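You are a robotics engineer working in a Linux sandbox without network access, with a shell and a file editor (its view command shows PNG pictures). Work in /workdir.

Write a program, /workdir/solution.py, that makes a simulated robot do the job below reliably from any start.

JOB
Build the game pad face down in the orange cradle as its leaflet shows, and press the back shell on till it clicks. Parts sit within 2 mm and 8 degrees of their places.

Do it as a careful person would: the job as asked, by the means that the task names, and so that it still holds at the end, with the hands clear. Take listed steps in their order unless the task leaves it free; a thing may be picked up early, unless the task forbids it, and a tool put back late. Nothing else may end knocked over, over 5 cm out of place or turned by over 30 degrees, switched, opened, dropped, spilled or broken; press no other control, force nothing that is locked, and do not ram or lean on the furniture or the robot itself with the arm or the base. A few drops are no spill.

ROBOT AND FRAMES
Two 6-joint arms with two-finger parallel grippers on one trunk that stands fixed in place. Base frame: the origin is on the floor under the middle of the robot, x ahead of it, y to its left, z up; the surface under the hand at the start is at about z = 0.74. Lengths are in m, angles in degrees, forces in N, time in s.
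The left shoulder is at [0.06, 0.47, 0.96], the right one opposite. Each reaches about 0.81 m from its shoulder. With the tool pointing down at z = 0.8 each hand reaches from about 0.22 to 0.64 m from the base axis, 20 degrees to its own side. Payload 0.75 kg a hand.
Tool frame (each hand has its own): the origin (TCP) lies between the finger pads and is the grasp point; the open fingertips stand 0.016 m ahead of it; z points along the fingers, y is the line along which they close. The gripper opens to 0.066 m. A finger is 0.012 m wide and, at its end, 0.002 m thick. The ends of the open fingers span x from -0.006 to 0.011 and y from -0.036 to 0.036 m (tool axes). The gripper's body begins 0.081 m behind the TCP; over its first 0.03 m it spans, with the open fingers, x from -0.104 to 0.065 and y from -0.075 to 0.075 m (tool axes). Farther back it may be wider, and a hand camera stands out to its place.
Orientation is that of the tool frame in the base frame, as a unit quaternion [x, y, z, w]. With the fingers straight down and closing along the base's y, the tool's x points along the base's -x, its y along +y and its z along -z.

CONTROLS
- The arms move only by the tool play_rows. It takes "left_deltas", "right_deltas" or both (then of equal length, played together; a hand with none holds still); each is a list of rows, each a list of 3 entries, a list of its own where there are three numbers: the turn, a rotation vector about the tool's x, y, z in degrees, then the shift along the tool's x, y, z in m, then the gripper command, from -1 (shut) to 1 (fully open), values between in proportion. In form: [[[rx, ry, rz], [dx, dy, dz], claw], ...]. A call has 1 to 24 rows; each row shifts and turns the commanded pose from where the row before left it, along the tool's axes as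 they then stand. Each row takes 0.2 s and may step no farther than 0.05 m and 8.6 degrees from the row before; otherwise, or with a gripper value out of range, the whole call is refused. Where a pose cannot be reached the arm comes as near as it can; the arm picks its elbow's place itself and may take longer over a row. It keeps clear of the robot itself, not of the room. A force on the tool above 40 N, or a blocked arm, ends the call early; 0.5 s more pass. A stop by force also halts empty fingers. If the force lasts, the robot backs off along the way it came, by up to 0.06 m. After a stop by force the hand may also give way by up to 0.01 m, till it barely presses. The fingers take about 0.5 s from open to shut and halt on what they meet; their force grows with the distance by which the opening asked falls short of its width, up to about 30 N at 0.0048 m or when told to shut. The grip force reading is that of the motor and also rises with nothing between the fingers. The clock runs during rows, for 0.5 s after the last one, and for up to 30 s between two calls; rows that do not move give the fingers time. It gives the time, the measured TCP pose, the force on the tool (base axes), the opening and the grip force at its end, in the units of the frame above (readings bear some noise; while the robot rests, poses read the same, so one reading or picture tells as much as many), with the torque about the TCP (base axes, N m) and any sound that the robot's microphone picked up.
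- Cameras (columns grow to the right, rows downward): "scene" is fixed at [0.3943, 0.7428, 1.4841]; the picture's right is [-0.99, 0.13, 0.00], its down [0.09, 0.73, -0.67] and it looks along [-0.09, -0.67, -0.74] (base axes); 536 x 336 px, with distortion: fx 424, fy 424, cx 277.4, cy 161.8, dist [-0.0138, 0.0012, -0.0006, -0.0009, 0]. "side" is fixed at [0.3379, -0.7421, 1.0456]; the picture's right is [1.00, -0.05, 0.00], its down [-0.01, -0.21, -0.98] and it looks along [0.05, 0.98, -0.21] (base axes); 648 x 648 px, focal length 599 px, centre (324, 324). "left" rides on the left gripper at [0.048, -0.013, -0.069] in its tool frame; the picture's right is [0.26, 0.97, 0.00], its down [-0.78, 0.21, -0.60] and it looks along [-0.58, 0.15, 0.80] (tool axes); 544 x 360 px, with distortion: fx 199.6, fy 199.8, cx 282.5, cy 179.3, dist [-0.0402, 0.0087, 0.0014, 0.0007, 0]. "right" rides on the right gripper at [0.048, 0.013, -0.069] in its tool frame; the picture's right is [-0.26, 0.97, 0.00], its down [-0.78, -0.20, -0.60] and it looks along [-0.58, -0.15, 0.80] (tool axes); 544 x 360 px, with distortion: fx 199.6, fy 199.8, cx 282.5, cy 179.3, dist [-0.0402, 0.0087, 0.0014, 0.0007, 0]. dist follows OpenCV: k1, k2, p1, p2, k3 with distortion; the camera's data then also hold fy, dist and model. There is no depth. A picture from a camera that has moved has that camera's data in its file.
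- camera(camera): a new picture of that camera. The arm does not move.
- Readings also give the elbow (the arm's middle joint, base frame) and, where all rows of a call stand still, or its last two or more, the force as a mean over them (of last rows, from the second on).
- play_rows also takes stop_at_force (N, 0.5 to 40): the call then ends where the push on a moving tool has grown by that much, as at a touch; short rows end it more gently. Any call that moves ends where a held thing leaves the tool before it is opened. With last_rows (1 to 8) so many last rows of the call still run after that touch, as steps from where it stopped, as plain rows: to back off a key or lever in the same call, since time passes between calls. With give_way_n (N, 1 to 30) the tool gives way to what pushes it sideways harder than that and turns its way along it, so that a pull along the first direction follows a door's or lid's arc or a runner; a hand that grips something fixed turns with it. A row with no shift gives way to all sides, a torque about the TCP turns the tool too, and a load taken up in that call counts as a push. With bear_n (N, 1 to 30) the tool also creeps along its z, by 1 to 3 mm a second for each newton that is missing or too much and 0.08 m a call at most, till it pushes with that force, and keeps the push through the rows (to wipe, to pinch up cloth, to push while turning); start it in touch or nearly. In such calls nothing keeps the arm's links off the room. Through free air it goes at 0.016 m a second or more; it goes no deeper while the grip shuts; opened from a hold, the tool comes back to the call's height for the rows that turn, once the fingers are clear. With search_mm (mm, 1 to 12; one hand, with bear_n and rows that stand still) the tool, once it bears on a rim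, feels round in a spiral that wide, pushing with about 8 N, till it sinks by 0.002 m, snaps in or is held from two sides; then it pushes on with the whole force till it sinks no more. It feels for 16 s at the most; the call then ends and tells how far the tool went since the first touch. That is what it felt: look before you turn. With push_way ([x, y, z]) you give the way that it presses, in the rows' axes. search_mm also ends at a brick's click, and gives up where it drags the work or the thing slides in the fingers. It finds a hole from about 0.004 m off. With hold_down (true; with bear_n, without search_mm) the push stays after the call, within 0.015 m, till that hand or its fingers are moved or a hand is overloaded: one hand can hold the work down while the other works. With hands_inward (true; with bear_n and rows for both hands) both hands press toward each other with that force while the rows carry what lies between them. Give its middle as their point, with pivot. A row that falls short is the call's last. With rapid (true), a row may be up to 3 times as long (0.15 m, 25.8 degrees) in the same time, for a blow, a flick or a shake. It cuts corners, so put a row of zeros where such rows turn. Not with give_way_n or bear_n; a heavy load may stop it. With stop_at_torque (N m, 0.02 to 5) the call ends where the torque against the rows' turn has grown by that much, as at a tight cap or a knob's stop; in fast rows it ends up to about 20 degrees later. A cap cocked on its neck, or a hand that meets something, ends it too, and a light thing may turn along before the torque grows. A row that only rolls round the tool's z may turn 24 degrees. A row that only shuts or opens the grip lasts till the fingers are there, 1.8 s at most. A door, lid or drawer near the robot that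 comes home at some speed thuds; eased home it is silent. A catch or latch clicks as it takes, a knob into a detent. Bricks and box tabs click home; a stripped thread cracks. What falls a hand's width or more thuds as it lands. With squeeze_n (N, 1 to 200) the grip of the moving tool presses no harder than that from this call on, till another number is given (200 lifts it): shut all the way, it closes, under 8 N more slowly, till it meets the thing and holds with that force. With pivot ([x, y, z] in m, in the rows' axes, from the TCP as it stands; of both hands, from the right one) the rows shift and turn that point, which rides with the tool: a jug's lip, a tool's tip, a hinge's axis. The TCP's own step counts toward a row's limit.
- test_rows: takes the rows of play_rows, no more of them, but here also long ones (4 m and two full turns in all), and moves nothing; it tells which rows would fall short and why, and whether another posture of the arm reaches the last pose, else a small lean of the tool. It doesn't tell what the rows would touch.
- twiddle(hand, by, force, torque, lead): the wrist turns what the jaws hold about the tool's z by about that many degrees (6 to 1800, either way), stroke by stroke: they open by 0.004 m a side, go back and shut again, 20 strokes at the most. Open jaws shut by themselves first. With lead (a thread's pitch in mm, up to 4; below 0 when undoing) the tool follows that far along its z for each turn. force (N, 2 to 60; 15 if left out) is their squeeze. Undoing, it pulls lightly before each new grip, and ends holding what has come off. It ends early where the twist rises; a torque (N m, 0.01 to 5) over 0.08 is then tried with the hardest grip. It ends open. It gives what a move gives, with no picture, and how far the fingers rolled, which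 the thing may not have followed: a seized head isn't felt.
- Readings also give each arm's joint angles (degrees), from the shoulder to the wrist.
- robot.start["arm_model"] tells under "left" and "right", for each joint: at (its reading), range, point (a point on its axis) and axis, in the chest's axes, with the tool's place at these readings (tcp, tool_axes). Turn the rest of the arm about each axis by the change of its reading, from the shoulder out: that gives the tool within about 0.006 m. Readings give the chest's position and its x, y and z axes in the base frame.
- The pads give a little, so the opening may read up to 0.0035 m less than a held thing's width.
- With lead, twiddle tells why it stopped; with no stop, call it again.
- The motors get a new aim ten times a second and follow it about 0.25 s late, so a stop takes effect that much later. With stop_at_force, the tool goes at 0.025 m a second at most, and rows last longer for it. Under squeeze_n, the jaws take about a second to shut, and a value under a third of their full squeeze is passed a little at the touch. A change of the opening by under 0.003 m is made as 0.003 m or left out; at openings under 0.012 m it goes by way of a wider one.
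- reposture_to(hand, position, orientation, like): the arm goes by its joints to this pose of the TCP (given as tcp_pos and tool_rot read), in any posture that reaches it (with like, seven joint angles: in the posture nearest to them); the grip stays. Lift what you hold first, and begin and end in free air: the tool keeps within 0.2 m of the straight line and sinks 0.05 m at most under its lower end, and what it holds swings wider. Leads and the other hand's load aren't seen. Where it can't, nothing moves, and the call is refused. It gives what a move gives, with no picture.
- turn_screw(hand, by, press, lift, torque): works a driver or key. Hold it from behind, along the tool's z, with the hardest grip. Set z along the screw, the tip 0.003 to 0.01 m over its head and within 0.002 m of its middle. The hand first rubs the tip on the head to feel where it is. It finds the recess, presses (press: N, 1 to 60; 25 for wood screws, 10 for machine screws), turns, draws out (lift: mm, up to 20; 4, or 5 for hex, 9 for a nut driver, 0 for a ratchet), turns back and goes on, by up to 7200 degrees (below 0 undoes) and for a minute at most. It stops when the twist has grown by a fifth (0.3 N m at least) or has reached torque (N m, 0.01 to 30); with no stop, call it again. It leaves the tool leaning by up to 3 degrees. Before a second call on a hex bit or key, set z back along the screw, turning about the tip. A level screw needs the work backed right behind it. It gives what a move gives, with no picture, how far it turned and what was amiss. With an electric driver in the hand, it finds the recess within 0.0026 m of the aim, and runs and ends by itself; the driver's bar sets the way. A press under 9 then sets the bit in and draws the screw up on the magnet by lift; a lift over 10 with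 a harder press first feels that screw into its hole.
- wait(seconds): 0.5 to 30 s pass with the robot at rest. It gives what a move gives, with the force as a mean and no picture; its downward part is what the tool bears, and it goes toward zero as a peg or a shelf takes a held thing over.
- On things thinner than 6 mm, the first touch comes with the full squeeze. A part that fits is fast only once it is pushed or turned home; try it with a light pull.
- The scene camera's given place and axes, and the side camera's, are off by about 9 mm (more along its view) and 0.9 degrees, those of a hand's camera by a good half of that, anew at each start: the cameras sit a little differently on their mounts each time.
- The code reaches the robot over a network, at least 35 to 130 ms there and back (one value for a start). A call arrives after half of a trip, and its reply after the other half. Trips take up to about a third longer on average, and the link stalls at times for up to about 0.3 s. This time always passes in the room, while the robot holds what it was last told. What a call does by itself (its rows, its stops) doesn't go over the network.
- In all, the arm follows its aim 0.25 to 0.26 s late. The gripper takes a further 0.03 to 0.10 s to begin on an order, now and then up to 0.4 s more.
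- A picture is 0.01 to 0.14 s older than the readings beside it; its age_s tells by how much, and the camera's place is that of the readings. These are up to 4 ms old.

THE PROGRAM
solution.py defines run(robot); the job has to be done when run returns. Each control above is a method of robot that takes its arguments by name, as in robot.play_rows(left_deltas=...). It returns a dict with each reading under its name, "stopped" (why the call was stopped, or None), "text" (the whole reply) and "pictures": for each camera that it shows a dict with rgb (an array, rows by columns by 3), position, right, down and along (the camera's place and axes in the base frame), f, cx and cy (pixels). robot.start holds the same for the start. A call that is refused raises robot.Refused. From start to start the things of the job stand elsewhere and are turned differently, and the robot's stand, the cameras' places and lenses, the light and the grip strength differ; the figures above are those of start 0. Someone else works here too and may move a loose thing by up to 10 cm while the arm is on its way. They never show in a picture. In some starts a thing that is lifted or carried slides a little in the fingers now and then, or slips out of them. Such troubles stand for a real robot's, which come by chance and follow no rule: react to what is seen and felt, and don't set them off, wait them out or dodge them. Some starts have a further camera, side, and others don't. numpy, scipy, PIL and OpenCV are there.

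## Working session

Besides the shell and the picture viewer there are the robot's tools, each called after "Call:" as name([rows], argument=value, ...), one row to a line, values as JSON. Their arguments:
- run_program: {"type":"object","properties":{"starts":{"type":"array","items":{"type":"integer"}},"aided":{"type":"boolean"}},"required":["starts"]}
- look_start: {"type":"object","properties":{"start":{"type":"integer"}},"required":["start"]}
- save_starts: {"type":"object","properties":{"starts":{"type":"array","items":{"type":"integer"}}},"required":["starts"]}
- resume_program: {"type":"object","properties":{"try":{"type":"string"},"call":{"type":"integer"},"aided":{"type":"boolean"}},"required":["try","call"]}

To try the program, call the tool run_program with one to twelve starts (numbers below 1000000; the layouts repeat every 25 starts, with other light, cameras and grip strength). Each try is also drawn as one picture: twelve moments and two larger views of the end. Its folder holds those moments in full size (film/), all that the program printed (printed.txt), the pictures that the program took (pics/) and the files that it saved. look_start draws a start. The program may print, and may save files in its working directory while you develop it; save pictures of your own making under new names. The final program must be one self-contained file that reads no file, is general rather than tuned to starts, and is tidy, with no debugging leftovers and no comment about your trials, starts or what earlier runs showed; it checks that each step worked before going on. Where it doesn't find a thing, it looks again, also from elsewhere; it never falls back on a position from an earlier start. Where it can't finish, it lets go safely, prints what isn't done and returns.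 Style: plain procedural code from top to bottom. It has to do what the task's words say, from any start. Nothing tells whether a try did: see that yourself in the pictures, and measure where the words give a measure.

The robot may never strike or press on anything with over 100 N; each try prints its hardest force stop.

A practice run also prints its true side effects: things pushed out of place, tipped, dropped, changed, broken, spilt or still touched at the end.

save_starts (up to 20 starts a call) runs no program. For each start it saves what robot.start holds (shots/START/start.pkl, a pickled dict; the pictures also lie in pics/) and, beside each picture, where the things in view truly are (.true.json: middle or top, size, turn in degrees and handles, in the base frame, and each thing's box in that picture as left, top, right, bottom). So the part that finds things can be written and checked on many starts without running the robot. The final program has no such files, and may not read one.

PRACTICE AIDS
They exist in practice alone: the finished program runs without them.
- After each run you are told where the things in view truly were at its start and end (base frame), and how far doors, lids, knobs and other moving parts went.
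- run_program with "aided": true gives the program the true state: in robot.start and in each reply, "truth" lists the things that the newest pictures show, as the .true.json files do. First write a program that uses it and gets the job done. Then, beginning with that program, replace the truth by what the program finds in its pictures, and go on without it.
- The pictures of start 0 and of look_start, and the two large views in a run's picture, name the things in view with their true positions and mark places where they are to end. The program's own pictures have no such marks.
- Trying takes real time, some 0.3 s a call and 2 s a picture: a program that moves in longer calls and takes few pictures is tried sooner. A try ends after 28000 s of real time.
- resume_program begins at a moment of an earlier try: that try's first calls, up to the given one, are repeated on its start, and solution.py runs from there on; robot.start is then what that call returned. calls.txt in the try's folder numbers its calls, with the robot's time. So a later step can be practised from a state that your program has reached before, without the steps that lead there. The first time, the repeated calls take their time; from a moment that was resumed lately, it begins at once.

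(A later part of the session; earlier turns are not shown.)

Call:
run_program(starts=[622,700,701,702,703,704,705,706,707,708,709,710])

```text
start 622: the program ran to its end; ended at 543 s after 428 calls; force stops 0; side effects: none; picture: runs/048_start622/film.png
truly, at the start (base frame, m): front shell middle [0.371, -0.034, 0.752], turned -98.0 degrees; direction key middle [0.464, 0.058, 0.747], turned -103.0 degrees; pad button middle [0.468, -0.273, 0.747], turned -151.0 degrees; pad button middle [0.228, -0.323, 0.747], turned -176.0 degrees; pad button middle [0.535, -0.094, 0.747], turned 85.0 degrees; pad button middle [0.532, -0.322, 0.747], turned -76.0 degrees; menu key middle [0.418, 0.137, 0.747], turned -118.0 degrees; menu key middle [0.46, 0.176, 0.747], turned -10.0 degrees; direction contact pad middle [0.326, 0.108, 0.742], turned -61.0 degrees; button contact pad middle [0.287, -0.002, 0.748], turned -81.0 degrees; menu contact pad middle [0.25, -0.092, 0.746], turned -100.0 degrees; pad circuit board middle [0.248, -0.216, 0.751], turned -85.0 degrees; back shell middle [0.347, -0.247, 0.748], turned -87.0 degrees; clock oscillator middle [0.415, -0.425, 0.751], turned -90.0 degrees; program chip middle [0.47, -0.425, 0.749], turned -90.0 degrees; relay middle [0.415, -0.49, 0.758], turned -90.0 degrees
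truly, at the end (base frame, m): front shell middle [0.463, -0.115, 0.763], turned -90.0 degrees; direction key middle [0.463, -0.16, 0.755], turned -180.0 degrees; pad button middle [0.473, -0.06, 0.755], turned -33.0 degrees; pad button middle [0.472, -0.08, 0.755], turned 108.0 degrees; pad button middle [0.453, -0.06, 0.755], turned 89.0 degrees; pad button middle [0.452, -0.08, 0.755], turned -32.0 degrees; menu key middle [0.452, -0.105, 0.755], turned -90.0 degrees; menu key middle [0.452, -0.125, 0.755], turned -90.0 degrees; direction contact pad middle [0.463, -0.16, 0.765], turned -90.0 degrees; button contact pad middle [0.463, -0.07, 0.765], turned -90.0 degrees; menu contact pad middle [0.457, -0.115, 0.765], turned -90.0 degrees; pad circuit board middle [0.463, -0.115, 0.772], turned -90.0 degrees; back shell middle [0.463, -0.115, 0.774], turned -90.0 degrees; contact cleaner can middle [0.283, 0.565, 0.792], turned -90.0 degrees; clock oscillator middle [0.415, -0.425, 0.751], turned -90.0 degrees; relay middle [0.415, -0.49, 0.758], turned -90.0 degrees
The game pad is built and its back shell has clicked home.

start 700: the program ran to its end; ended at 526 s after 405 calls; force stops 0; side effects: none; picture: runs/048_start700/film.png
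truly, at the start (base frame, m): front shell middle [0.373, 0.131, 0.752], turned -89.0 degrees; direction key middle [0.48, 0.375, 0.747], turned 54.0 degrees; pad button middle [0.243, 0.044, 0.747], turned 41.0 degrees; pad button middle [0.535, 0.14, 0.747], turned -109.0 degrees; pad button middle [0.576, -0.074, 0.747], turned 21.0 degrees; pad button middle [0.291, -0.179, 0.747], turned 47.0 degrees; menu key middle [0.542, -0.032, 0.747], turned 83.0 degrees; menu key middle [0.336, 0.267, 0.747], turned 60.0 degrees; direction contact pad middle [0.382, 0.313, 0.742], turned -91.0 degrees; button contact pad middle [0.254, 0.179, 0.748], turned -77.0 degrees; menu contact pad middle [0.304, 0.068, 0.742], turned -69.0 degrees; pad circuit board middle [0.275, -0.066, 0.753], turned -83.0 degrees; back shell middle [0.375, -0.085, 0.748], turned -76.0 degrees; clock oscillator middle [0.415, -0.275, 0.751], turned -90.0 degrees; program chip middle [0.47, -0.275, 0.749], turned -90.0 degrees; relay middle [0.415, -0.34, 0.758], turned -90.0 degrees
truly, at the end (base frame, m): front shell middle [0.463, 0.035, 0.763], turned -90.0 degrees; direction key middle [0.463, -0.01, 0.755], turned -90.0 degrees; pad button middle [0.473, 0.091, 0.755], turned 136.0 degrees; pad button middle [0.473, 0.07, 0.755], turned -103.0 degrees; pad button middle [0.452, 0.09, 0.755], turned 87.0 degrees; pad button middle [0.452, 0.071, 0.755], turned 141.0 degrees; menu key middle [0.451, 0.045, 0.755], turned 90.0 degrees; menu key middle [0.451, 0.026, 0.755], turned -90.0 degrees; direction contact pad middle [0.463, -0.009, 0.765], turned 90.0 degrees; button contact pad middle [0.463, 0.08, 0.765], turned 90.0 degrees; menu contact pad middle [0.458, 0.035, 0.765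], turned -89.0 degrees; pad circuit board middle [0.463, 0.035, 0.772], turned -90.0 degrees; back shell middle [0.463, 0.035, 0.774], turned -90.0 degrees; memory module middle [0.36, -0.435, 0.757], turned -90.0 degrees; memory module middle [0.415, -0.435, 0.757], turned -90.0 degrees; relay middle [0.415, -0.34, 0.758], turned -90.0 degrees
The game pad is built and its back shell has clicked home.

start 701: the program ran to its end; ended at 553 s after 413 calls; force stops 0; side effects: none; picture: runs/048_start701/film.png
truly, at the start (base frame, m): front shell middle [0.358, 0.082, 0.752], turned -96.0 degrees; direction key middle [0.479, 0.237, 0.747], turned -80.0 degrees; pad button middle [0.227, -0.079, 0.747], turned 67.0 degrees; pad button middle [0.455, 0.12, 0.747], turned -156.0 degrees; pad button middle [0.354, -0.24, 0.747], turned 46.0 degrees; pad button middle [0.513, -0.125, 0.747], turned -52.0 degrees; menu key middle [0.323, 0.219, 0.747], turned 103.0 degrees; menu key middle [0.557, 0.007, 0.747], turned 53.0 degrees; direction contact pad middle [0.263, 0.099, 0.75], turned -70.0 degrees; button contact pad middle [0.279, 0.027, 0.75], turned -87.0 degrees; menu contact pad middle [0.247, -0.031, 0.742], turned -111.0 degrees; pad circuit board middle [0.265, -0.186, 0.753], turned -73.0 degrees; back shell middle [0.358, -0.111, 0.748], turned 88.0 degrees; pink cloth middle [0.466, 0.383, 0.759], its own corners [[0.438, 0.345, 0.741], [0.393, 0.415, 0.76], [0.396, 0.358, 0.757], [0.597, 0.32, 0.757]], 23% lying open; clock oscillator middle [0.415, -0.375, 0.751], turned -90.0 degrees; program chip middle [0.47, -0.375, 0.749], turned -90.0 degrees
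truly, at the end (base frame, m): front shell middle [0.463, -0.065, 0.763], turned -90.0 degrees; direction key middle [0.463, -0.111, 0.755], turned -90.0 degrees; pad button middle [0.472, -0.01, 0.755], turned -42.0 degrees; pad button middle [0.473, -0.03, 0.755], turned -112.0 degrees; pad button middle [0.453, -0.01, 0.755], turned -55.0 degrees; pad button middle [0.453, -0.03, 0.755], turned -62.0 degrees; menu key middle [0.452, -0.075, 0.755], turned -90.0 degrees; menu key middle [0.452, -0.056, 0.755], turned 90.0 degrees; direction contact pad middle [0.463, -0.11, 0.765], turned 90.0 degrees; button contact pad middle [0.463, -0.021, 0.765], turned 90.0 degrees; menu contact pad middle [0.458, -0.065, 0.765], turned -90.0 degrees; pad circuit board middle [0.463, -0.065, 0.772], turned -90.0 degrees; back shell middle [0.463, -0.065, 0.774], turned 90.0 degrees; relay middle [0.415, -0.44, 0.758], turned -90.0 degrees; memory module middle [0.36, -0.535, 0.757], turned -90.0 degrees; clock oscillator middle [0.415, -0.375, 0.751], turned -90.0 degrees
The game pad is built and its back shell has clicked home.

start 702: the program ran to its end; ended at 405 s after 284 calls; force stops 0; side effects: none; picture: runs/048_start702/film.png
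truly, at the start (base frame, m): front shell middle [0.391, 0.059, 0.752], turned -91.0 degrees; direction key middle [0.294, 0.199, 0.747], turned 86.0 degrees; pad button middle [0.283, -0.276, 0.747], turned -124.0 degrees; pad button middle [0.571, -0.028, 0.747], turned 9.0 degrees; pad button middle [0.332, 0.135, 0.747], turned -47.0 degrees; pad button middle [0.547, 0.04, 0.747], turned 56.0 degrees; menu key middle [0.496, 0.182, 0.747], turned -68.0 degrees; menu key middle [0.367, 0.17, 0.747], turned 17.0 degrees; direction contact pad middle [0.278, 0.1, 0.75], turned -80.0 degrees; button contact pad middle [0.261, 0.032, 0.75], turned -102.0 degrees; menu contact pad middle [0.323, 0.041, 0.742], turned -94.0 degrees; pad circuit board middle [0.278, -0.161, 0.753], turned -95.0 degrees; back shell middle [0.362, -0.204, 0.748], turned -85.0 degrees; clock oscillator middle [0.415, -0.375, 0.751], turned -90.0 degrees; pink cloth middle [0.466, 0.383, 0.759], its own corners [[0.438, 0.344, 0.741], [0.393, 0.415, 0.76], [0.396, 0.357, 0.757], [0.597, 0.319, 0.757]], 23% lying open; program chip middle [0.47, -0.375, 0.749], turned -90.0 degrees
truly, at the end (base frame, m): front shell middle [0.463, -0.065, 0.763], turned -90.0 degrees; direction key middle [0.464, -0.109, 0.755], turned 90.0 degrees; pad button middle [0.283, -0.276, 0.747], turned -124.0 degrees; pad button middle [0.571, -0.028, 0.747], turned 9.0 degrees; pad button middle [0.332, 0.135, 0.747], turned -47.0 degrees; pad button middle [0.547, 0.04, 0.747], turned 56.0 degrees; menu key middle [0.453, -0.074, 0.755], turned -90.0 degrees; menu key middle [0.452, -0.055, 0.755], turned 90.0 degrees; direction contact pad middle [0.278, 0.1, 0.75], turned -80.0 degrees; button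 contact pad middle [0.261, 0.032, 0.75], turned -102.0 degrees; menu contact pad middle [0.323, 0.041, 0.742], turned -94.0 degrees; pad circuit board middle [0.278, -0.161, 0.753], turned -95.0 degrees; back shell middle [0.362, -0.204, 0.748], turned -85.0 degrees; relay middle [0.415, -0.44, 0.758], turned -90.0 degrees; memory module middle [0.36, -0.535, 0.757], turned -90.0 degrees; clock oscillator middle [0.415, -0.375, 0.751], turned -90.0 degrees
The game pad is not finished. Not fitted: orange button, teal button, white button, purple button, menu contact pad, direction contact pad, button contact pad, circuit board, back shell

start 703: the program ran to its end; ended at 626 s after 458 calls; force stops 0; side effects: none; picture: runs/048_start703/film.png
truly, at the start (base frame, m): front shell middle [0.437, 0.163, 0.752], turned -103.0 degrees; direction key middle [0.592, -0.025, 0.747], turned 121.0 degrees; pad button middle [0.28, 0.04, 0.747], turned 29.0 degrees; pad button middle [0.445, -0.175, 0.747], turned -163.0 degrees; pad button middle [0.612, 0.033, 0.747], turned 21.0 degrees; pad button middle [0.59, 0.114, 0.747], turned -19.0 degrees; menu key middle [0.563, -0.112, 0.747], turned 34.0 degrees; menu key middle [0.536, 0.183, 0.747], turned -168.0 degrees; direction contact pad middle [0.301, 0.25, 0.742], turned -77.0 degrees; button contact pad middle [0.335, 0.178, 0.748], turned -105.0 degrees; menu contact pad middle [0.336, 0.071, 0.748], turned -96.0 degrees; pad circuit board middle [0.311, -0.062, 0.753], turned -88.0 degrees; back shell middle [0.401, -0.061, 0.748], turned -84.0 degrees; clock oscillator middle [0.465, -0.275, 0.751], turned -90.0 degrees; relay middle [0.465, -0.34, 0.758], turned -90.0 degrees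; program chip middle [0.52, -0.275, 0.749], turned -90.0 degrees
truly, at the end (base frame, m): front shell middle [0.513, 0.035, 0.763], turned -90.0 degrees; direction key middle [0.513, -0.01, 0.755], turned 90.0 degrees; pad button middle [0.523, 0.09, 0.755], turned -13.0 degrees; pad button middle [0.523, 0.07, 0.755], turned -153.0 degrees; pad button middle [0.503, 0.09, 0.755], turned 56.0 degrees; pad button middle [0.503, 0.07, 0.755], turned -21.0 degrees; menu key middle [0.502, 0.045, 0.755], turned 90.0 degrees; menu key middle [0.502, 0.025, 0.755], turned -90.0 degrees; direction contact pad middle [0.513, -0.01, 0.765], turned 90.0 degrees; button contact pad middle [0.513, 0.08, 0.765], turned -90.0 degrees; menu contact pad middle [0.508, 0.035, 0.765], turned -90.0 degrees; pad circuit board middle [0.513, 0.035, 0.772], turned -90.0 degrees; back shell middle [0.513, 0.035, 0.774], turned -90.0 degrees; memory module middle [0.41, -0.435, 0.757], turned -90.0 degrees; memory module middle [0.465, -0.435, 0.757], turned -90.0 degrees; relay middle [0.465, -0.34, 0.758], turned -90.0 degrees
The menu contact pad is not seen lying in its seat.
The game pad is built and its back shell has clicked home.

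start 704: the program ran to its end; ended at 609 s after 429 calls; force stops 0; side effects: none; picture: runs/048_start704/film.png
truly, at the start (base frame, m): front shell middle [0.443, 0.17, 0.752], turned -94.0 degrees; direction key middle [0.614, -0.145, 0.747], turned 80.0 degrees; pad button middle [0.557, -0.231, 0.747], turned -65.0 degrees; pad button middle [0.605, -0.05, 0.747], turned 147.0 degrees; pad button middle [0.39, -0.282, 0.747], turned -73.0 degrees; pad button middle [0.541, 0.094, 0.747], turned -74.0 degrees; menu key middle [0.279, 0.11, 0.747], turned -136.0 degrees; menu key middle [0.628, 0.13, 0.747], turned 43.0 degrees; direction contact pad middle [0.356, 0.125, 0.746], turned -73.0 degrees; button contact pad middle [0.326, 0.035, 0.75], turned -71.0 degrees; menu contact pad middle [0.418, -0.013, 0.742], turned -66.0 degrees; pad circuit board middle [0.305, -0.166, 0.753], turned -97.0 degrees; back shell middle [0.42, -0.14, 0.748], turned -79.0 degrees; clock oscillator middle [0.465, -0.375, 0.751], turned -90.0 degrees; program chip middle [0.52, -0.375, 0.749], turned -90.0 degrees; relay middle [0.465, -0.44, 0.758], turned -90.0 degrees
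truly, at the end (base frame, m): front shell middle [0.513, -0.065, 0.763], turned -90.0 degrees; direction key middle [0.513, -0.111, 0.755], turned 0.0 degrees; pad button middle [0.523, -0.01, 0.755], turned 7.0 degrees; pad button middle [0.523, -0.03, 0.755], turned -154.0 degrees; pad button middle [0.503, -0.01, 0.755], turned 116.0 degrees; pad button middle [0.503, -0.03, 0.755], turned -112.0 degrees; menu key middle [0.502, -0.056, 0.755], turned 90.0 degrees; menu key middle [0.502, -0.075, 0.755], turned 90.0 degrees; direction contact pad middle [0.513, -0.111, 0.765], turned 90.0 degrees; button contact pad middle [0.513, -0.02, 0.765], turned -90.0 degrees; menu contact pad middle [0.508, -0.065, 0.765], turned -90.0 degrees; pad circuit board middle [0.512, -0.066, 0.772], turned -90.0 degrees; back shell middle [0.513, -0.065, 0.774], turned -90.0 degrees; memory module middle [0.41, -0.535, 0.757], turned -90.0 degrees; contact cleaner can middle [0.333, 0.615, 0.792], turned -90.0 degrees; relay middle [0.465, -0.44, 0.758], turned -90.0 degrees
The game pad is built and its back shell has clicked home.

start 705: the program ran to its end; ended at 782 s after 574 calls; force stops 0; side effects: none; picture: runs/048_start705/film.png
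truly, at the start (base frame, m): front shell middle [0.408, 0.095, 0.752], turned -88.0 degrees; direction key middle [0.511, 0.219, 0.747], turned 161.0 degrees; pad button middle [0.478, 0.159, 0.747], turned 6.0 degrees; pad button middle [0.347, -0.184, 0.747], turned -23.0 degrees; pad button middle [0.588, -0.01, 0.747], turned 59.0 degrees; pad button middle [0.62, -0.046, 0.747], turned 71.0 degrees; menu key middle [0.346, 0.267, 0.747], turned 76.0 degrees; menu key middle [0.481, 0.277, 0.747], turned 54.0 degrees; direction contact pad middle [0.324, 0.215, 0.749], turned -88.0 degrees; button contact pad middle [0.414, 0.223, 0.742], turned -84.0 degrees; menu contact pad middle [0.321, 0.12, 0.75], turned -64.0 degrees; pad circuit board middle [0.321, -0.061, 0.753], turned -97.0 degrees; back shell middle [0.428, -0.117, 0.748], turned -87.0 degrees; clock oscillator middle [0.465, -0.275, 0.751], turned -90.0 degrees; program chip middle [0.52, -0.275, 0.749], turned -90.0 degrees; relay middle [0.465, -0.34, 0.758], turned -90.0 degrees
truly, at the end (base frame, m): front shell middle [0.513, 0.035, 0.763], turned -90.0 degrees; direction key middle [0.513, -0.009, 0.755], turned 90.0 degrees; pad button middle [0.522, 0.09, 0.755], turned 59.0 degrees; pad button middle [0.523, 0.07, 0.755], turned 119.0 degrees; pad button middle [0.502, 0.09, 0.755], turned 103.0 degrees; pad button middle [0.503, 0.07, 0.755], turned -88.0 degrees; menu key middle [0.501, 0.045, 0.755], turned -90.0 degrees; menu key middle [0.501, 0.026, 0.755], turned -90.0 degrees; direction contact pad middle [0.513, -0.009, 0.765], turned 90.0 degrees; button contact pad middle [0.512, 0.081, 0.765], turned 90.0 degrees; menu contact pad middle [0.507, 0.036, 0.765], turned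 -90.0 degrees; pad circuit board middle [0.512, 0.036, 0.772], turned -90.0 degrees; back shell middle [0.513, 0.035, 0.774], turned -90.0 degrees; memory module middle [0.41, -0.435, 0.757], turned -90.0 degrees; memory module middle [0.465, -0.435, 0.757], turned -90.0 degrees; relay middle [0.465, -0.34, 0.758], turned -90.0 degrees
The game pad is built and its back shell has clicked home.

start 706: the program ran to its end; ended at 530 s after 397 calls; force stops 0; side effects: none; picture: runs/048_start706/film.png
truly, at the start (base frame, m): front shell middle [0.535, 0.232, 0.752], turned 21.0 degrees; direction key middle [0.468, 0.078, 0.747], turned -91.0 degrees; pad button middle [0.383, -0.275, 0.747], turned 61.0 degrees; pad button middle [0.54, -0.142, 0.747], turned 48.0 degrees; pad button middle [0.578, -0.097, 0.747], turned 46.0 degrees; pad button middle [0.225, -0.093, 0.747], turned 88.0 degrees; menu key middle [0.224, 0.028, 0.747], turned -74.0 degrees; menu key middle [0.537, -0.003, 0.747], turned -136.0 degrees; direction contact pad middle [0.369, 0.004, 0.742], turned -74.0 degrees; button contact pad middle [0.297, 0.027, 0.748], turned -95.0 degrees; menu contact pad middle [0.254, -0.037, 0.747], turned -100.0 degrees; pad circuit board middle [0.274, -0.167, 0.753], turned -89.0 degrees; back shell middle [0.362, -0.127, 0.748], turned -76.0 degrees; pink cloth middle [0.466, 0.383, 0.759], its own corners [[0.438, 0.344, 0.741], [0.393, 0.415, 0.76], [0.396, 0.357, 0.757], [0.597, 0.319, 0.757]], 23% lying open; clock oscillator middle [0.415, -0.375, 0.751], turned -90.0 degrees; program chip middle [0.47, -0.375, 0.749], turned -90.0 degrees
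truly, at the end (base frame, m): front shell middle [0.463, -0.065, 0.763], turned -90.0 degrees; direction key middle [0.463, -0.11, 0.755], turned 90.0 degrees; pad button middle [0.473, -0.01, 0.755], turned 132.0 degrees; pad button middle [0.473, -0.03, 0.755], turned 60.0 degrees; pad button middle [0.453, -0.01, 0.755], turned 83.0 degrees; pad button middle [0.453, -0.03, 0.755], turned -82.0 degrees; menu key middle [0.452, -0.074, 0.755], turned 90.0 degrees; menu key middle [0.452, -0.055, 0.755], turned -90.0 degrees; direction contact pad middle [0.463, -0.11, 0.765], turned -90.0 degrees; button contact pad middle [0.463, -0.02, 0.765], turned -90.0 degrees; menu contact pad middle [0.458, -0.065, 0.765], turned -90.0 degrees; pad circuit board middle [0.463, -0.065, 0.772], turned -90.0 degrees; back shell middle [0.463, -0.065, 0.774], turned 90.0 degrees; relay middle [0.415, -0.44, 0.758], turned -90.0 degrees; clock oscillator middle [0.415, -0.375, 0.751], turned -90.0 degrees; memory module middle [0.36, -0.535, 0.757], turned -90.0 degrees
The game pad is built and its back shell has clicked home.

start 707: the program ran to its end; ended at 478 s after 392 calls; force stops 0; side effects: none; picture: runs/048_start707/film.png
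truly, at the start (base frame, m): front shell middle [0.351, 0.159, 0.752], turned 19.0 degrees; direction key middle [0.486, -0.361, 0.747], turned -176.0 degrees; pad button middle [0.209, -0.279, 0.747], turned 162.0 degrees; pad button middle [0.566, -0.163, 0.747], turned -123.0 degrees; pad button middle [0.311, -0.388, 0.747], turned -110.0 degrees; pad button middle [0.583, -0.205, 0.747], turned 19.0 degrees; menu key middle [0.463, 0.038, 0.747], turned 32.0 degrees; menu key middle [0.56, -0.11, 0.747], turned -171.0 degrees; direction contact pad middle [0.357, -0.013, 0.742], turned -128.0 degrees; button contact pad middle [0.359, -0.115, 0.742], turned -96.0 degrees; menu contact pad middle [0.261, -0.094, 0.748], turned -93.0 degrees; pad circuit board middle [0.258, -0.282, 0.753], turned -91.0 degrees; back shell middle [0.346, -0.256, 0.748], turned 94.0 degrees; clock oscillator middle [0.415, -0.475, 0.751], turned -90.0 degrees; pink cloth middle [0.466, 0.283, 0.759], its own corners [[0.438, 0.245, 0.741], [0.393, 0.315, 0.76], [0.396, 0.258, 0.757], [0.597, 0.22, 0.757]], 23% lying open; program chip middle [0.47, -0.475, 0.749], turned -90.0 degrees
truly, at the end (base frame, m): front shell middle [0.463, -0.165, 0.763], turned -90.0 degrees; direction key middle [0.463, -0.21, 0.755], turned -90.0 degrees; pad button middle [0.473, -0.13, 0.755], turned -140.0 degrees; pad button middle [0.453, -0.11, 0.755], turned -74.0 degrees; pad button middle [0.452, -0.13, 0.755], turned 44.0 degrees; menu key middle [0.451, -0.175, 0.755], turned -90.0 degrees; menu key middle [0.451, -0.156, 0.755], turned 89.0 degrees; direction contact pad middle [0.463, -0.21, 0.765], turned -90.0 degrees; button contact pad middle [0.462, -0.12, 0.765], turned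 -90.0 degrees; menu contact pad middle [0.457, -0.165, 0.765], turned -90.0 degrees; pad circuit board middle [0.462, -0.165, 0.772], turned -90.0 degrees; back shell middle [0.463, -0.165, 0.774], turned 90.0 degrees; contact cleaner can middle [0.283, 0.515, 0.792], turned -90.0 degrees; grease pot middle [0.283, 0.577, 0.765], turned -90.0 degrees; clock oscillator middle [0.415, -0.475, 0.751], turned -90.0 degrees; relay middle [0.415, -0.54, 0.758], turned -90.0 degrees
The game pad is built and its back shell has clicked home.

start 708: the program ran to its end; ended at 674 s after 495 calls; force stops 0; side effects: none; picture: runs/048_start708/film.png
truly, at the start (base frame, m): front shell middle [0.357, 0.136, 0.752], turned -90.0 degrees; direction key middle [0.225, 0.027, 0.747], turned -83.0 degrees; pad button middle [0.411, -0.103, 0.747], turned -120.0 degrees; pad button middle [0.49, 0.279, 0.747], turned -167.0 degrees; pad button middle [0.433, -0.179, 0.747], turned 5.0 degrees; pad button middle [0.545, -0.111, 0.747], turned -160.0 degrees; menu key middle [0.469, -0.096, 0.747], turned 31.0 degrees; menu key middle [0.505, 0.165, 0.747], turned -179.0 degrees; direction contact pad middle [0.311, 0.294, 0.742], turned -118.0 degrees; button contact pad middle [0.263, 0.14, 0.749], turned -94.0 degrees; menu contact pad middle [0.278, 0.07, 0.749], turned -96.0 degrees; pad circuit board middle [0.281, -0.08, 0.753], turned -91.0 degrees; back shell middle [0.353, -0.065, 0.748], turned -90.0 degrees; clock oscillator middle [0.415, -0.275, 0.751], turned -90.0 degrees; program chip middle [0.47, -0.275, 0.749], turned -90.0 degrees; relay middle [0.415, -0.34, 0.758], turned -90.0 degrees
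truly, at the end (base frame, m): front shell middle [0.463, 0.035, 0.763], turned -90.0 degrees; direction key middle [0.462, -0.009, 0.755], turned 90.0 degrees; pad button middle [0.472, 0.09, 0.755], turned -176.0 degrees; pad button middle [0.473, 0.071, 0.755], turned 140.0 degrees; pad button middle [0.453, 0.09, 0.755], turned 160.0 degrees; pad button middle [0.452, 0.071, 0.755], turned -94.0 degrees; menu key middle [0.451, 0.045, 0.755], turned 90.0 degrees; menu key middle [0.452, 0.026, 0.755], turned 90.0 degrees; direction contact pad middle [0.462, -0.009, 0.765], turned 90.0 degrees; button contact pad middle [0.462, 0.08, 0.765], turned 90.0 degrees; menu contact pad middle [0.458, 0.035, 0.765], turned -90.0 degrees; pad circuit board middle [0.462, 0.036, 0.772], turned -90.0 degrees; back shell middle [0.463, 0.035, 0.774], turned -90.0 degrees; memory module middle [0.36, -0.435, 0.757], turned -90.0 degrees; memory module middle [0.415, -0.435, 0.757], turned -90.0 degrees; relay middle [0.415, -0.34, 0.758], turned -90.0 degrees
The teal button is not seen lying in its seat.
The button contact pad is not seen lying in its seat.
The game pad is built and its back shell has clicked home.

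start 709: the program ran to its end; ended at 787 s after 564 calls; force stops 0; side effects: none; picture: runs/048_start709/film.png
truly, at the start (base frame, m): front shell middle [0.431, 0.213, 0.752], turned -134.0 degrees; direction key middle [0.569, 0.162, 0.747], turned 116.0 degrees; pad button middle [0.342, -0.074, 0.747], turned 4.0 degrees; pad button middle [0.577, 0.045, 0.747], turned 65.0 degrees; pad button middle [0.561, -0.104, 0.747], turned -88.0 degrees; pad button middle [0.542, -0.265, 0.747], turned -11.0 degrees; menu key middle [0.602, 0.229, 0.747], turned 141.0 degrees; menu key middle [0.495, -0.207, 0.747], turned -45.0 degrees; direction contact pad middle [0.365, 0.057, 0.742], turned -116.0 degrees; button contact pad middle [0.293, 0.099, 0.748], turned -89.0 degrees; menu contact pad middle [0.26, -0.011, 0.742], turned -82.0 degrees; pad circuit board middle [0.246, -0.161, 0.75], turned -90.0 degrees; back shell middle [0.35, -0.2, 0.748], turned -96.0 degrees; pink cloth middle [0.466, 0.383, 0.759], its own corners [[0.438, 0.344, 0.741], [0.393, 0.415, 0.76], [0.396, 0.357, 0.757], [0.597, 0.319, 0.757]], 23% lying open; clock oscillator middle [0.415, -0.375, 0.751], turned -90.0 degrees; program chip middle [0.47, -0.375, 0.749], turned -90.0 degrees
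truly, at the end (base frame, m): front shell middle [0.463, -0.065, 0.763], turned -90.0 degrees; direction key middle [0.462, -0.111, 0.755], turned 89.0 degrees; pad button middle [0.472, -0.011, 0.755], turned -93.0 degrees; pad button middle [0.473, -0.03, 0.755], turned 63.0 degrees; pad button middle [0.453, -0.01, 0.755], turned -89.0 degrees; pad button middle [0.452, -0.03, 0.755], turned -8.0 degrees; menu key middle [0.452, -0.075, 0.755], turned 91.0 degrees; menu key middle [0.452, -0.056, 0.755], turned 89.0 degrees; direction contact pad middle [0.462, -0.11, 0.765], turned 90.0 degrees; button contact pad middle [0.463, -0.02, 0.765], turned 90.0 degrees; menu contact pad middle [0.458, -0.065, 0.765], turned -90.0 degrees; pad circuit board middle [0.462, -0.065, 0.772], turned -90.0 degrees; back shell middle [0.463, -0.065, 0.774], turned 90.0 degrees; relay middle [0.415, -0.44, 0.758], turned -90.0 degrees; memory module middle [0.36, -0.535, 0.757], turned -90.0 degrees; clock oscillator middle [0.415, -0.375, 0.751], turned -90.0 degrees
The game pad is built and its back shell has clicked home.

start 710: the program ran to its end; ended at 874 s after 643 calls; force stops 0; side effects: none; picture: runs/048_start710/film.png
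truly, at the start (base frame, m): front shell middle [0.365, 0.12, 0.752], turned -84.0 degrees; direction key middle [0.503, 0.241, 0.747], turned 47.0 degrees; pad button middle [0.547, -0.167, 0.747], turned 11.0 degrees; pad button middle [0.473, 0.186, 0.747], turned 175.0 degrees; pad button middle [0.538, -0.095, 0.747], turned -76.0 degrees; pad button middle [0.499, -0.12, 0.747], turned -124.0 degrees; menu key middle [0.56, 0.156, 0.747], turned -169.0 degrees; menu key middle [0.403, 0.353, 0.747], turned 153.0 degrees; direction contact pad middle [0.336, 0.258, 0.742], turned -112.0 degrees; button contact pad middle [0.286, 0.165, 0.742], turned -85.0 degrees; menu contact pad middle [0.255, 0.057, 0.747], turned -93.0 degrees; pad circuit board middle [0.248, -0.063, 0.751], turned -88.0 degrees; back shell middle [0.358, -0.09, 0.748], turned 84.0 degrees; pink cloth middle [0.466, 0.483, 0.759], its own corners [[0.438, 0.444, 0.741], [0.393, 0.515, 0.76], [0.396, 0.457, 0.757], [0.597, 0.419, 0.757]], 23% lying open; clock oscillator middle [0.415, -0.275, 0.751], turned -90.0 degrees; program chip middle [0.47, -0.275, 0.749], turned -90.0 degrees
truly, at the end (base frame, m): front shell middle [0.463, 0.035, 0.763], turned -90.0 degrees; direction key middle [0.463, -0.01, 0.755], turned -91.0 degrees; pad button middle [0.472, 0.091, 0.755], turned 76.0 degrees; pad button middle [0.473, 0.07, 0.755], turned 65.0 degrees; pad button middle [0.453, 0.09, 0.755], turned -98.0 degrees; pad button middle [0.453, 0.07, 0.755], turned -61.0 degrees; menu key middle [0.452, 0.045, 0.755], turned -90.0 degrees; menu key middle [0.452, 0.026, 0.755], turned -90.0 degrees; direction contact pad middle [0.463, -0.01, 0.765], turned 90.0 degrees; button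 contact pad middle [0.463, 0.08, 0.765], turned 90.0 degrees; menu contact pad middle [0.458, 0.035, 0.765], turned -88.0 degrees; pad circuit board middle [0.463, 0.035, 0.772], turned -90.0 degrees; back shell middle [0.463, 0.035, 0.774], turned 90.0 degrees; memory module middle [0.36, -0.435, 0.757], turned -90.0 degrees; memory module middle [0.415, -0.435, 0.757], turned -90.0 degrees; relay middle [0.415, -0.34, 0.758], turned -90.0 degrees
The white button is not seen lying in its seat.
The orange button is not seen lying in its seat.
The orange button is not seen lying in its seat.
The game pad is built and its back shell has clicked home.
```

View /workdir/runs/048_start702/film.png

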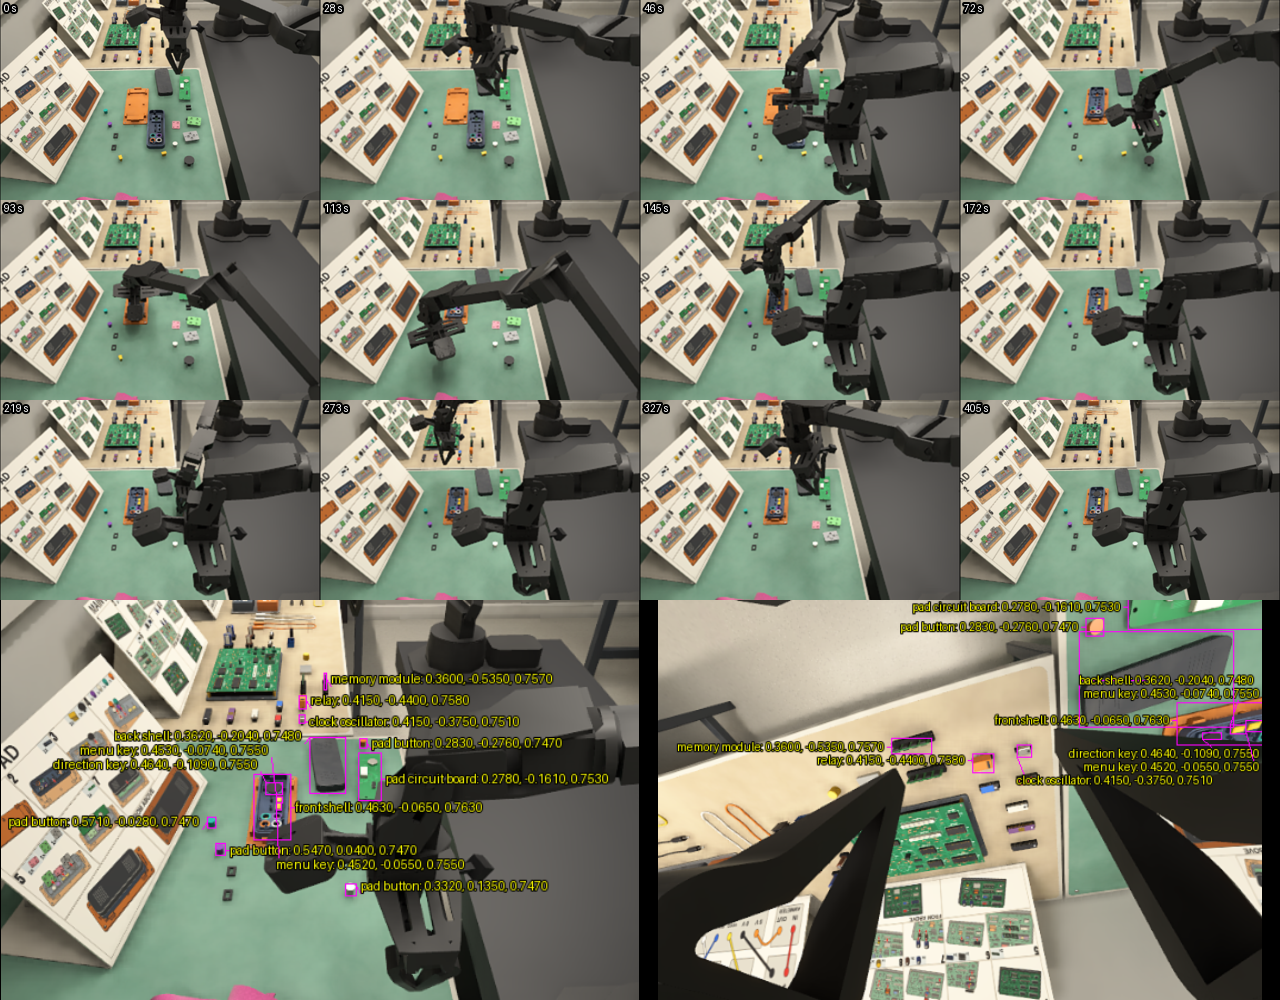

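```bash
cd /workdir && ls runs/048_start702/ runs/048_start702/pics | grep -v json | tr '\n' ' '; cat tools/mont.py
```

```text
runs/048_start702/: calls.txt film film.png pics printed.txt solution.py  runs/048_start702/pics: 000_left.png 000_right.png 000_scene.png 000_side.png 007_right.png 009_right.png 012_right.png 016_left.png 018_left.png 021_left.png 025_right.png 027_right.png 033_right.png 035_right.png 039_right.png 048_right.png 051_right.png 055_left.png 058_left.png 061_left.png 068_left.png 070_left.png 073_left.png 085_left.png 087_left.png 091_left.png 093_left.png 099_left.png 101_left.png 110_right.png 113_right.png 115_right.png 123_right.png 125_right.png 128_right.png 145_right.png 149_left.png 152_left.png 155_left.png 163_left.png 166_left.png 174_right.png 177_right.png 179_right.png 188_right.png 190_right.png 192_right.png 203_right.png 205_right.png 207_right.png 209_right.png 213_left.png 215_left.png 217_left.png 221_right.png 223_right.png 225_right.png 227_right.png 229_right.png 231_right.png 234_right.png 237_left.png 239_left.png 241_left.png 243_left.png 246_left.png 248_left.png 250_left.png 252_left.png 254_left.png 256_left.png 259_left.png 261_left.png 263_left.png 265_left.png 267_left.png 270_left.png 272_left.png 274_left.png 277_right.png 279_right.png 281_right.png 285_left.png 287_left.png 289_left.png 291_left.png 293_left.png 295_left.png 297_left.png 301_right.png 303_right.png 305_right.png 307_right.png 309_right.png 311_right.png 313_right.png 316_right.png 318_right.png 320_right.png 322_right.png import sys,cv2,numpy as np,glob,os
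# usage: mont.py out cols scale [rot] [crop=x0,y0,x1,y1] files...
out,cols,sc=sys.argv[1],int(sys.argv[2]),float(sys.argv[3]); fs=sys.argv[4:]
rot=False;crop=None;gam=1
while fs[0]=='rot' or '=' in fs[0]:
    a=fs.pop(0)
    if a=='rot': rot=True
    elif a.startswith('crop='): crop=list(map(int,a[5:].split(',')))
    elif a.startswith('gam='): gam=float(a[4:])
ims=[]
for f in fs:
    im=cv2.imread(f)
    if crop: im=im[crop[1]:crop[3],crop[0]:crop[2]]
    if rot: im=im[::-1,::-1]
    if gam!=1: im=(255*(im/255.)**gam).astype(np.uint8)
    im=cv2.resize(im,None,fx=sc,fy=sc,interpolation=cv2.INTER_CUBIC if sc>=1 else cv2.INTER_AREA)
    cv2.putText(im,os.path.basename(f)[:-4],(3,14),0,0.5,(0,255,255),1)
    ims.append(im)
H=max(i.shape[0] for i in ims);W=max(i.shape[1] for i in ims)
ims=[np.pad(i,((0,H-i.shape[0]),(0,W-i.shape[1]),(0,0))) for i in ims]
while len(ims)%cols: ims.append(ims[0]*0)
cv2.imwrite(out,np.vstack([np.hstack(ims[i:i+cols]) for i in range(0,len(ims),cols)]))
src035: menu keys own gate/inside; run 034 aided 12/12 (423-434)
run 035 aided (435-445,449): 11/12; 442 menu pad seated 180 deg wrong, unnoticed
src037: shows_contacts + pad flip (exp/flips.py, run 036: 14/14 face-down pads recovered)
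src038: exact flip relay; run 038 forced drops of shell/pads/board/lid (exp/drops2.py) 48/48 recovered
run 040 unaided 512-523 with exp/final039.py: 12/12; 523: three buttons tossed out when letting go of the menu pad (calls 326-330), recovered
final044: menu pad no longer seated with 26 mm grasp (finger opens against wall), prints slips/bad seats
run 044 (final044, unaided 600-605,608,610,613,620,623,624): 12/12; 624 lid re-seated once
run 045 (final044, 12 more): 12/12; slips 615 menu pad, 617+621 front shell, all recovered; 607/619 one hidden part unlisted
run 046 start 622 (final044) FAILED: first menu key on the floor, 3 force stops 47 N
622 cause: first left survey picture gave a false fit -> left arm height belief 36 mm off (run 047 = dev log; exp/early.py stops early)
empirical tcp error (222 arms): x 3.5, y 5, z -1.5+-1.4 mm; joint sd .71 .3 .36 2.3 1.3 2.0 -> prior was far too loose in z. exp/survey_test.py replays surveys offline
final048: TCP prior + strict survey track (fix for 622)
```

```bash
cd /workdir; cd runs/048_start702/pics && python /workdir/tools/mont.py /tmp/m.png 4 0.7 007_right.png 009_right.png 203_right.png 205_right.png 207_right.png 209_right.png 225_right.png 227_right.png 246_left.png 277_right.png 279_right.png 311_right.png
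```

```text
(no output)
```

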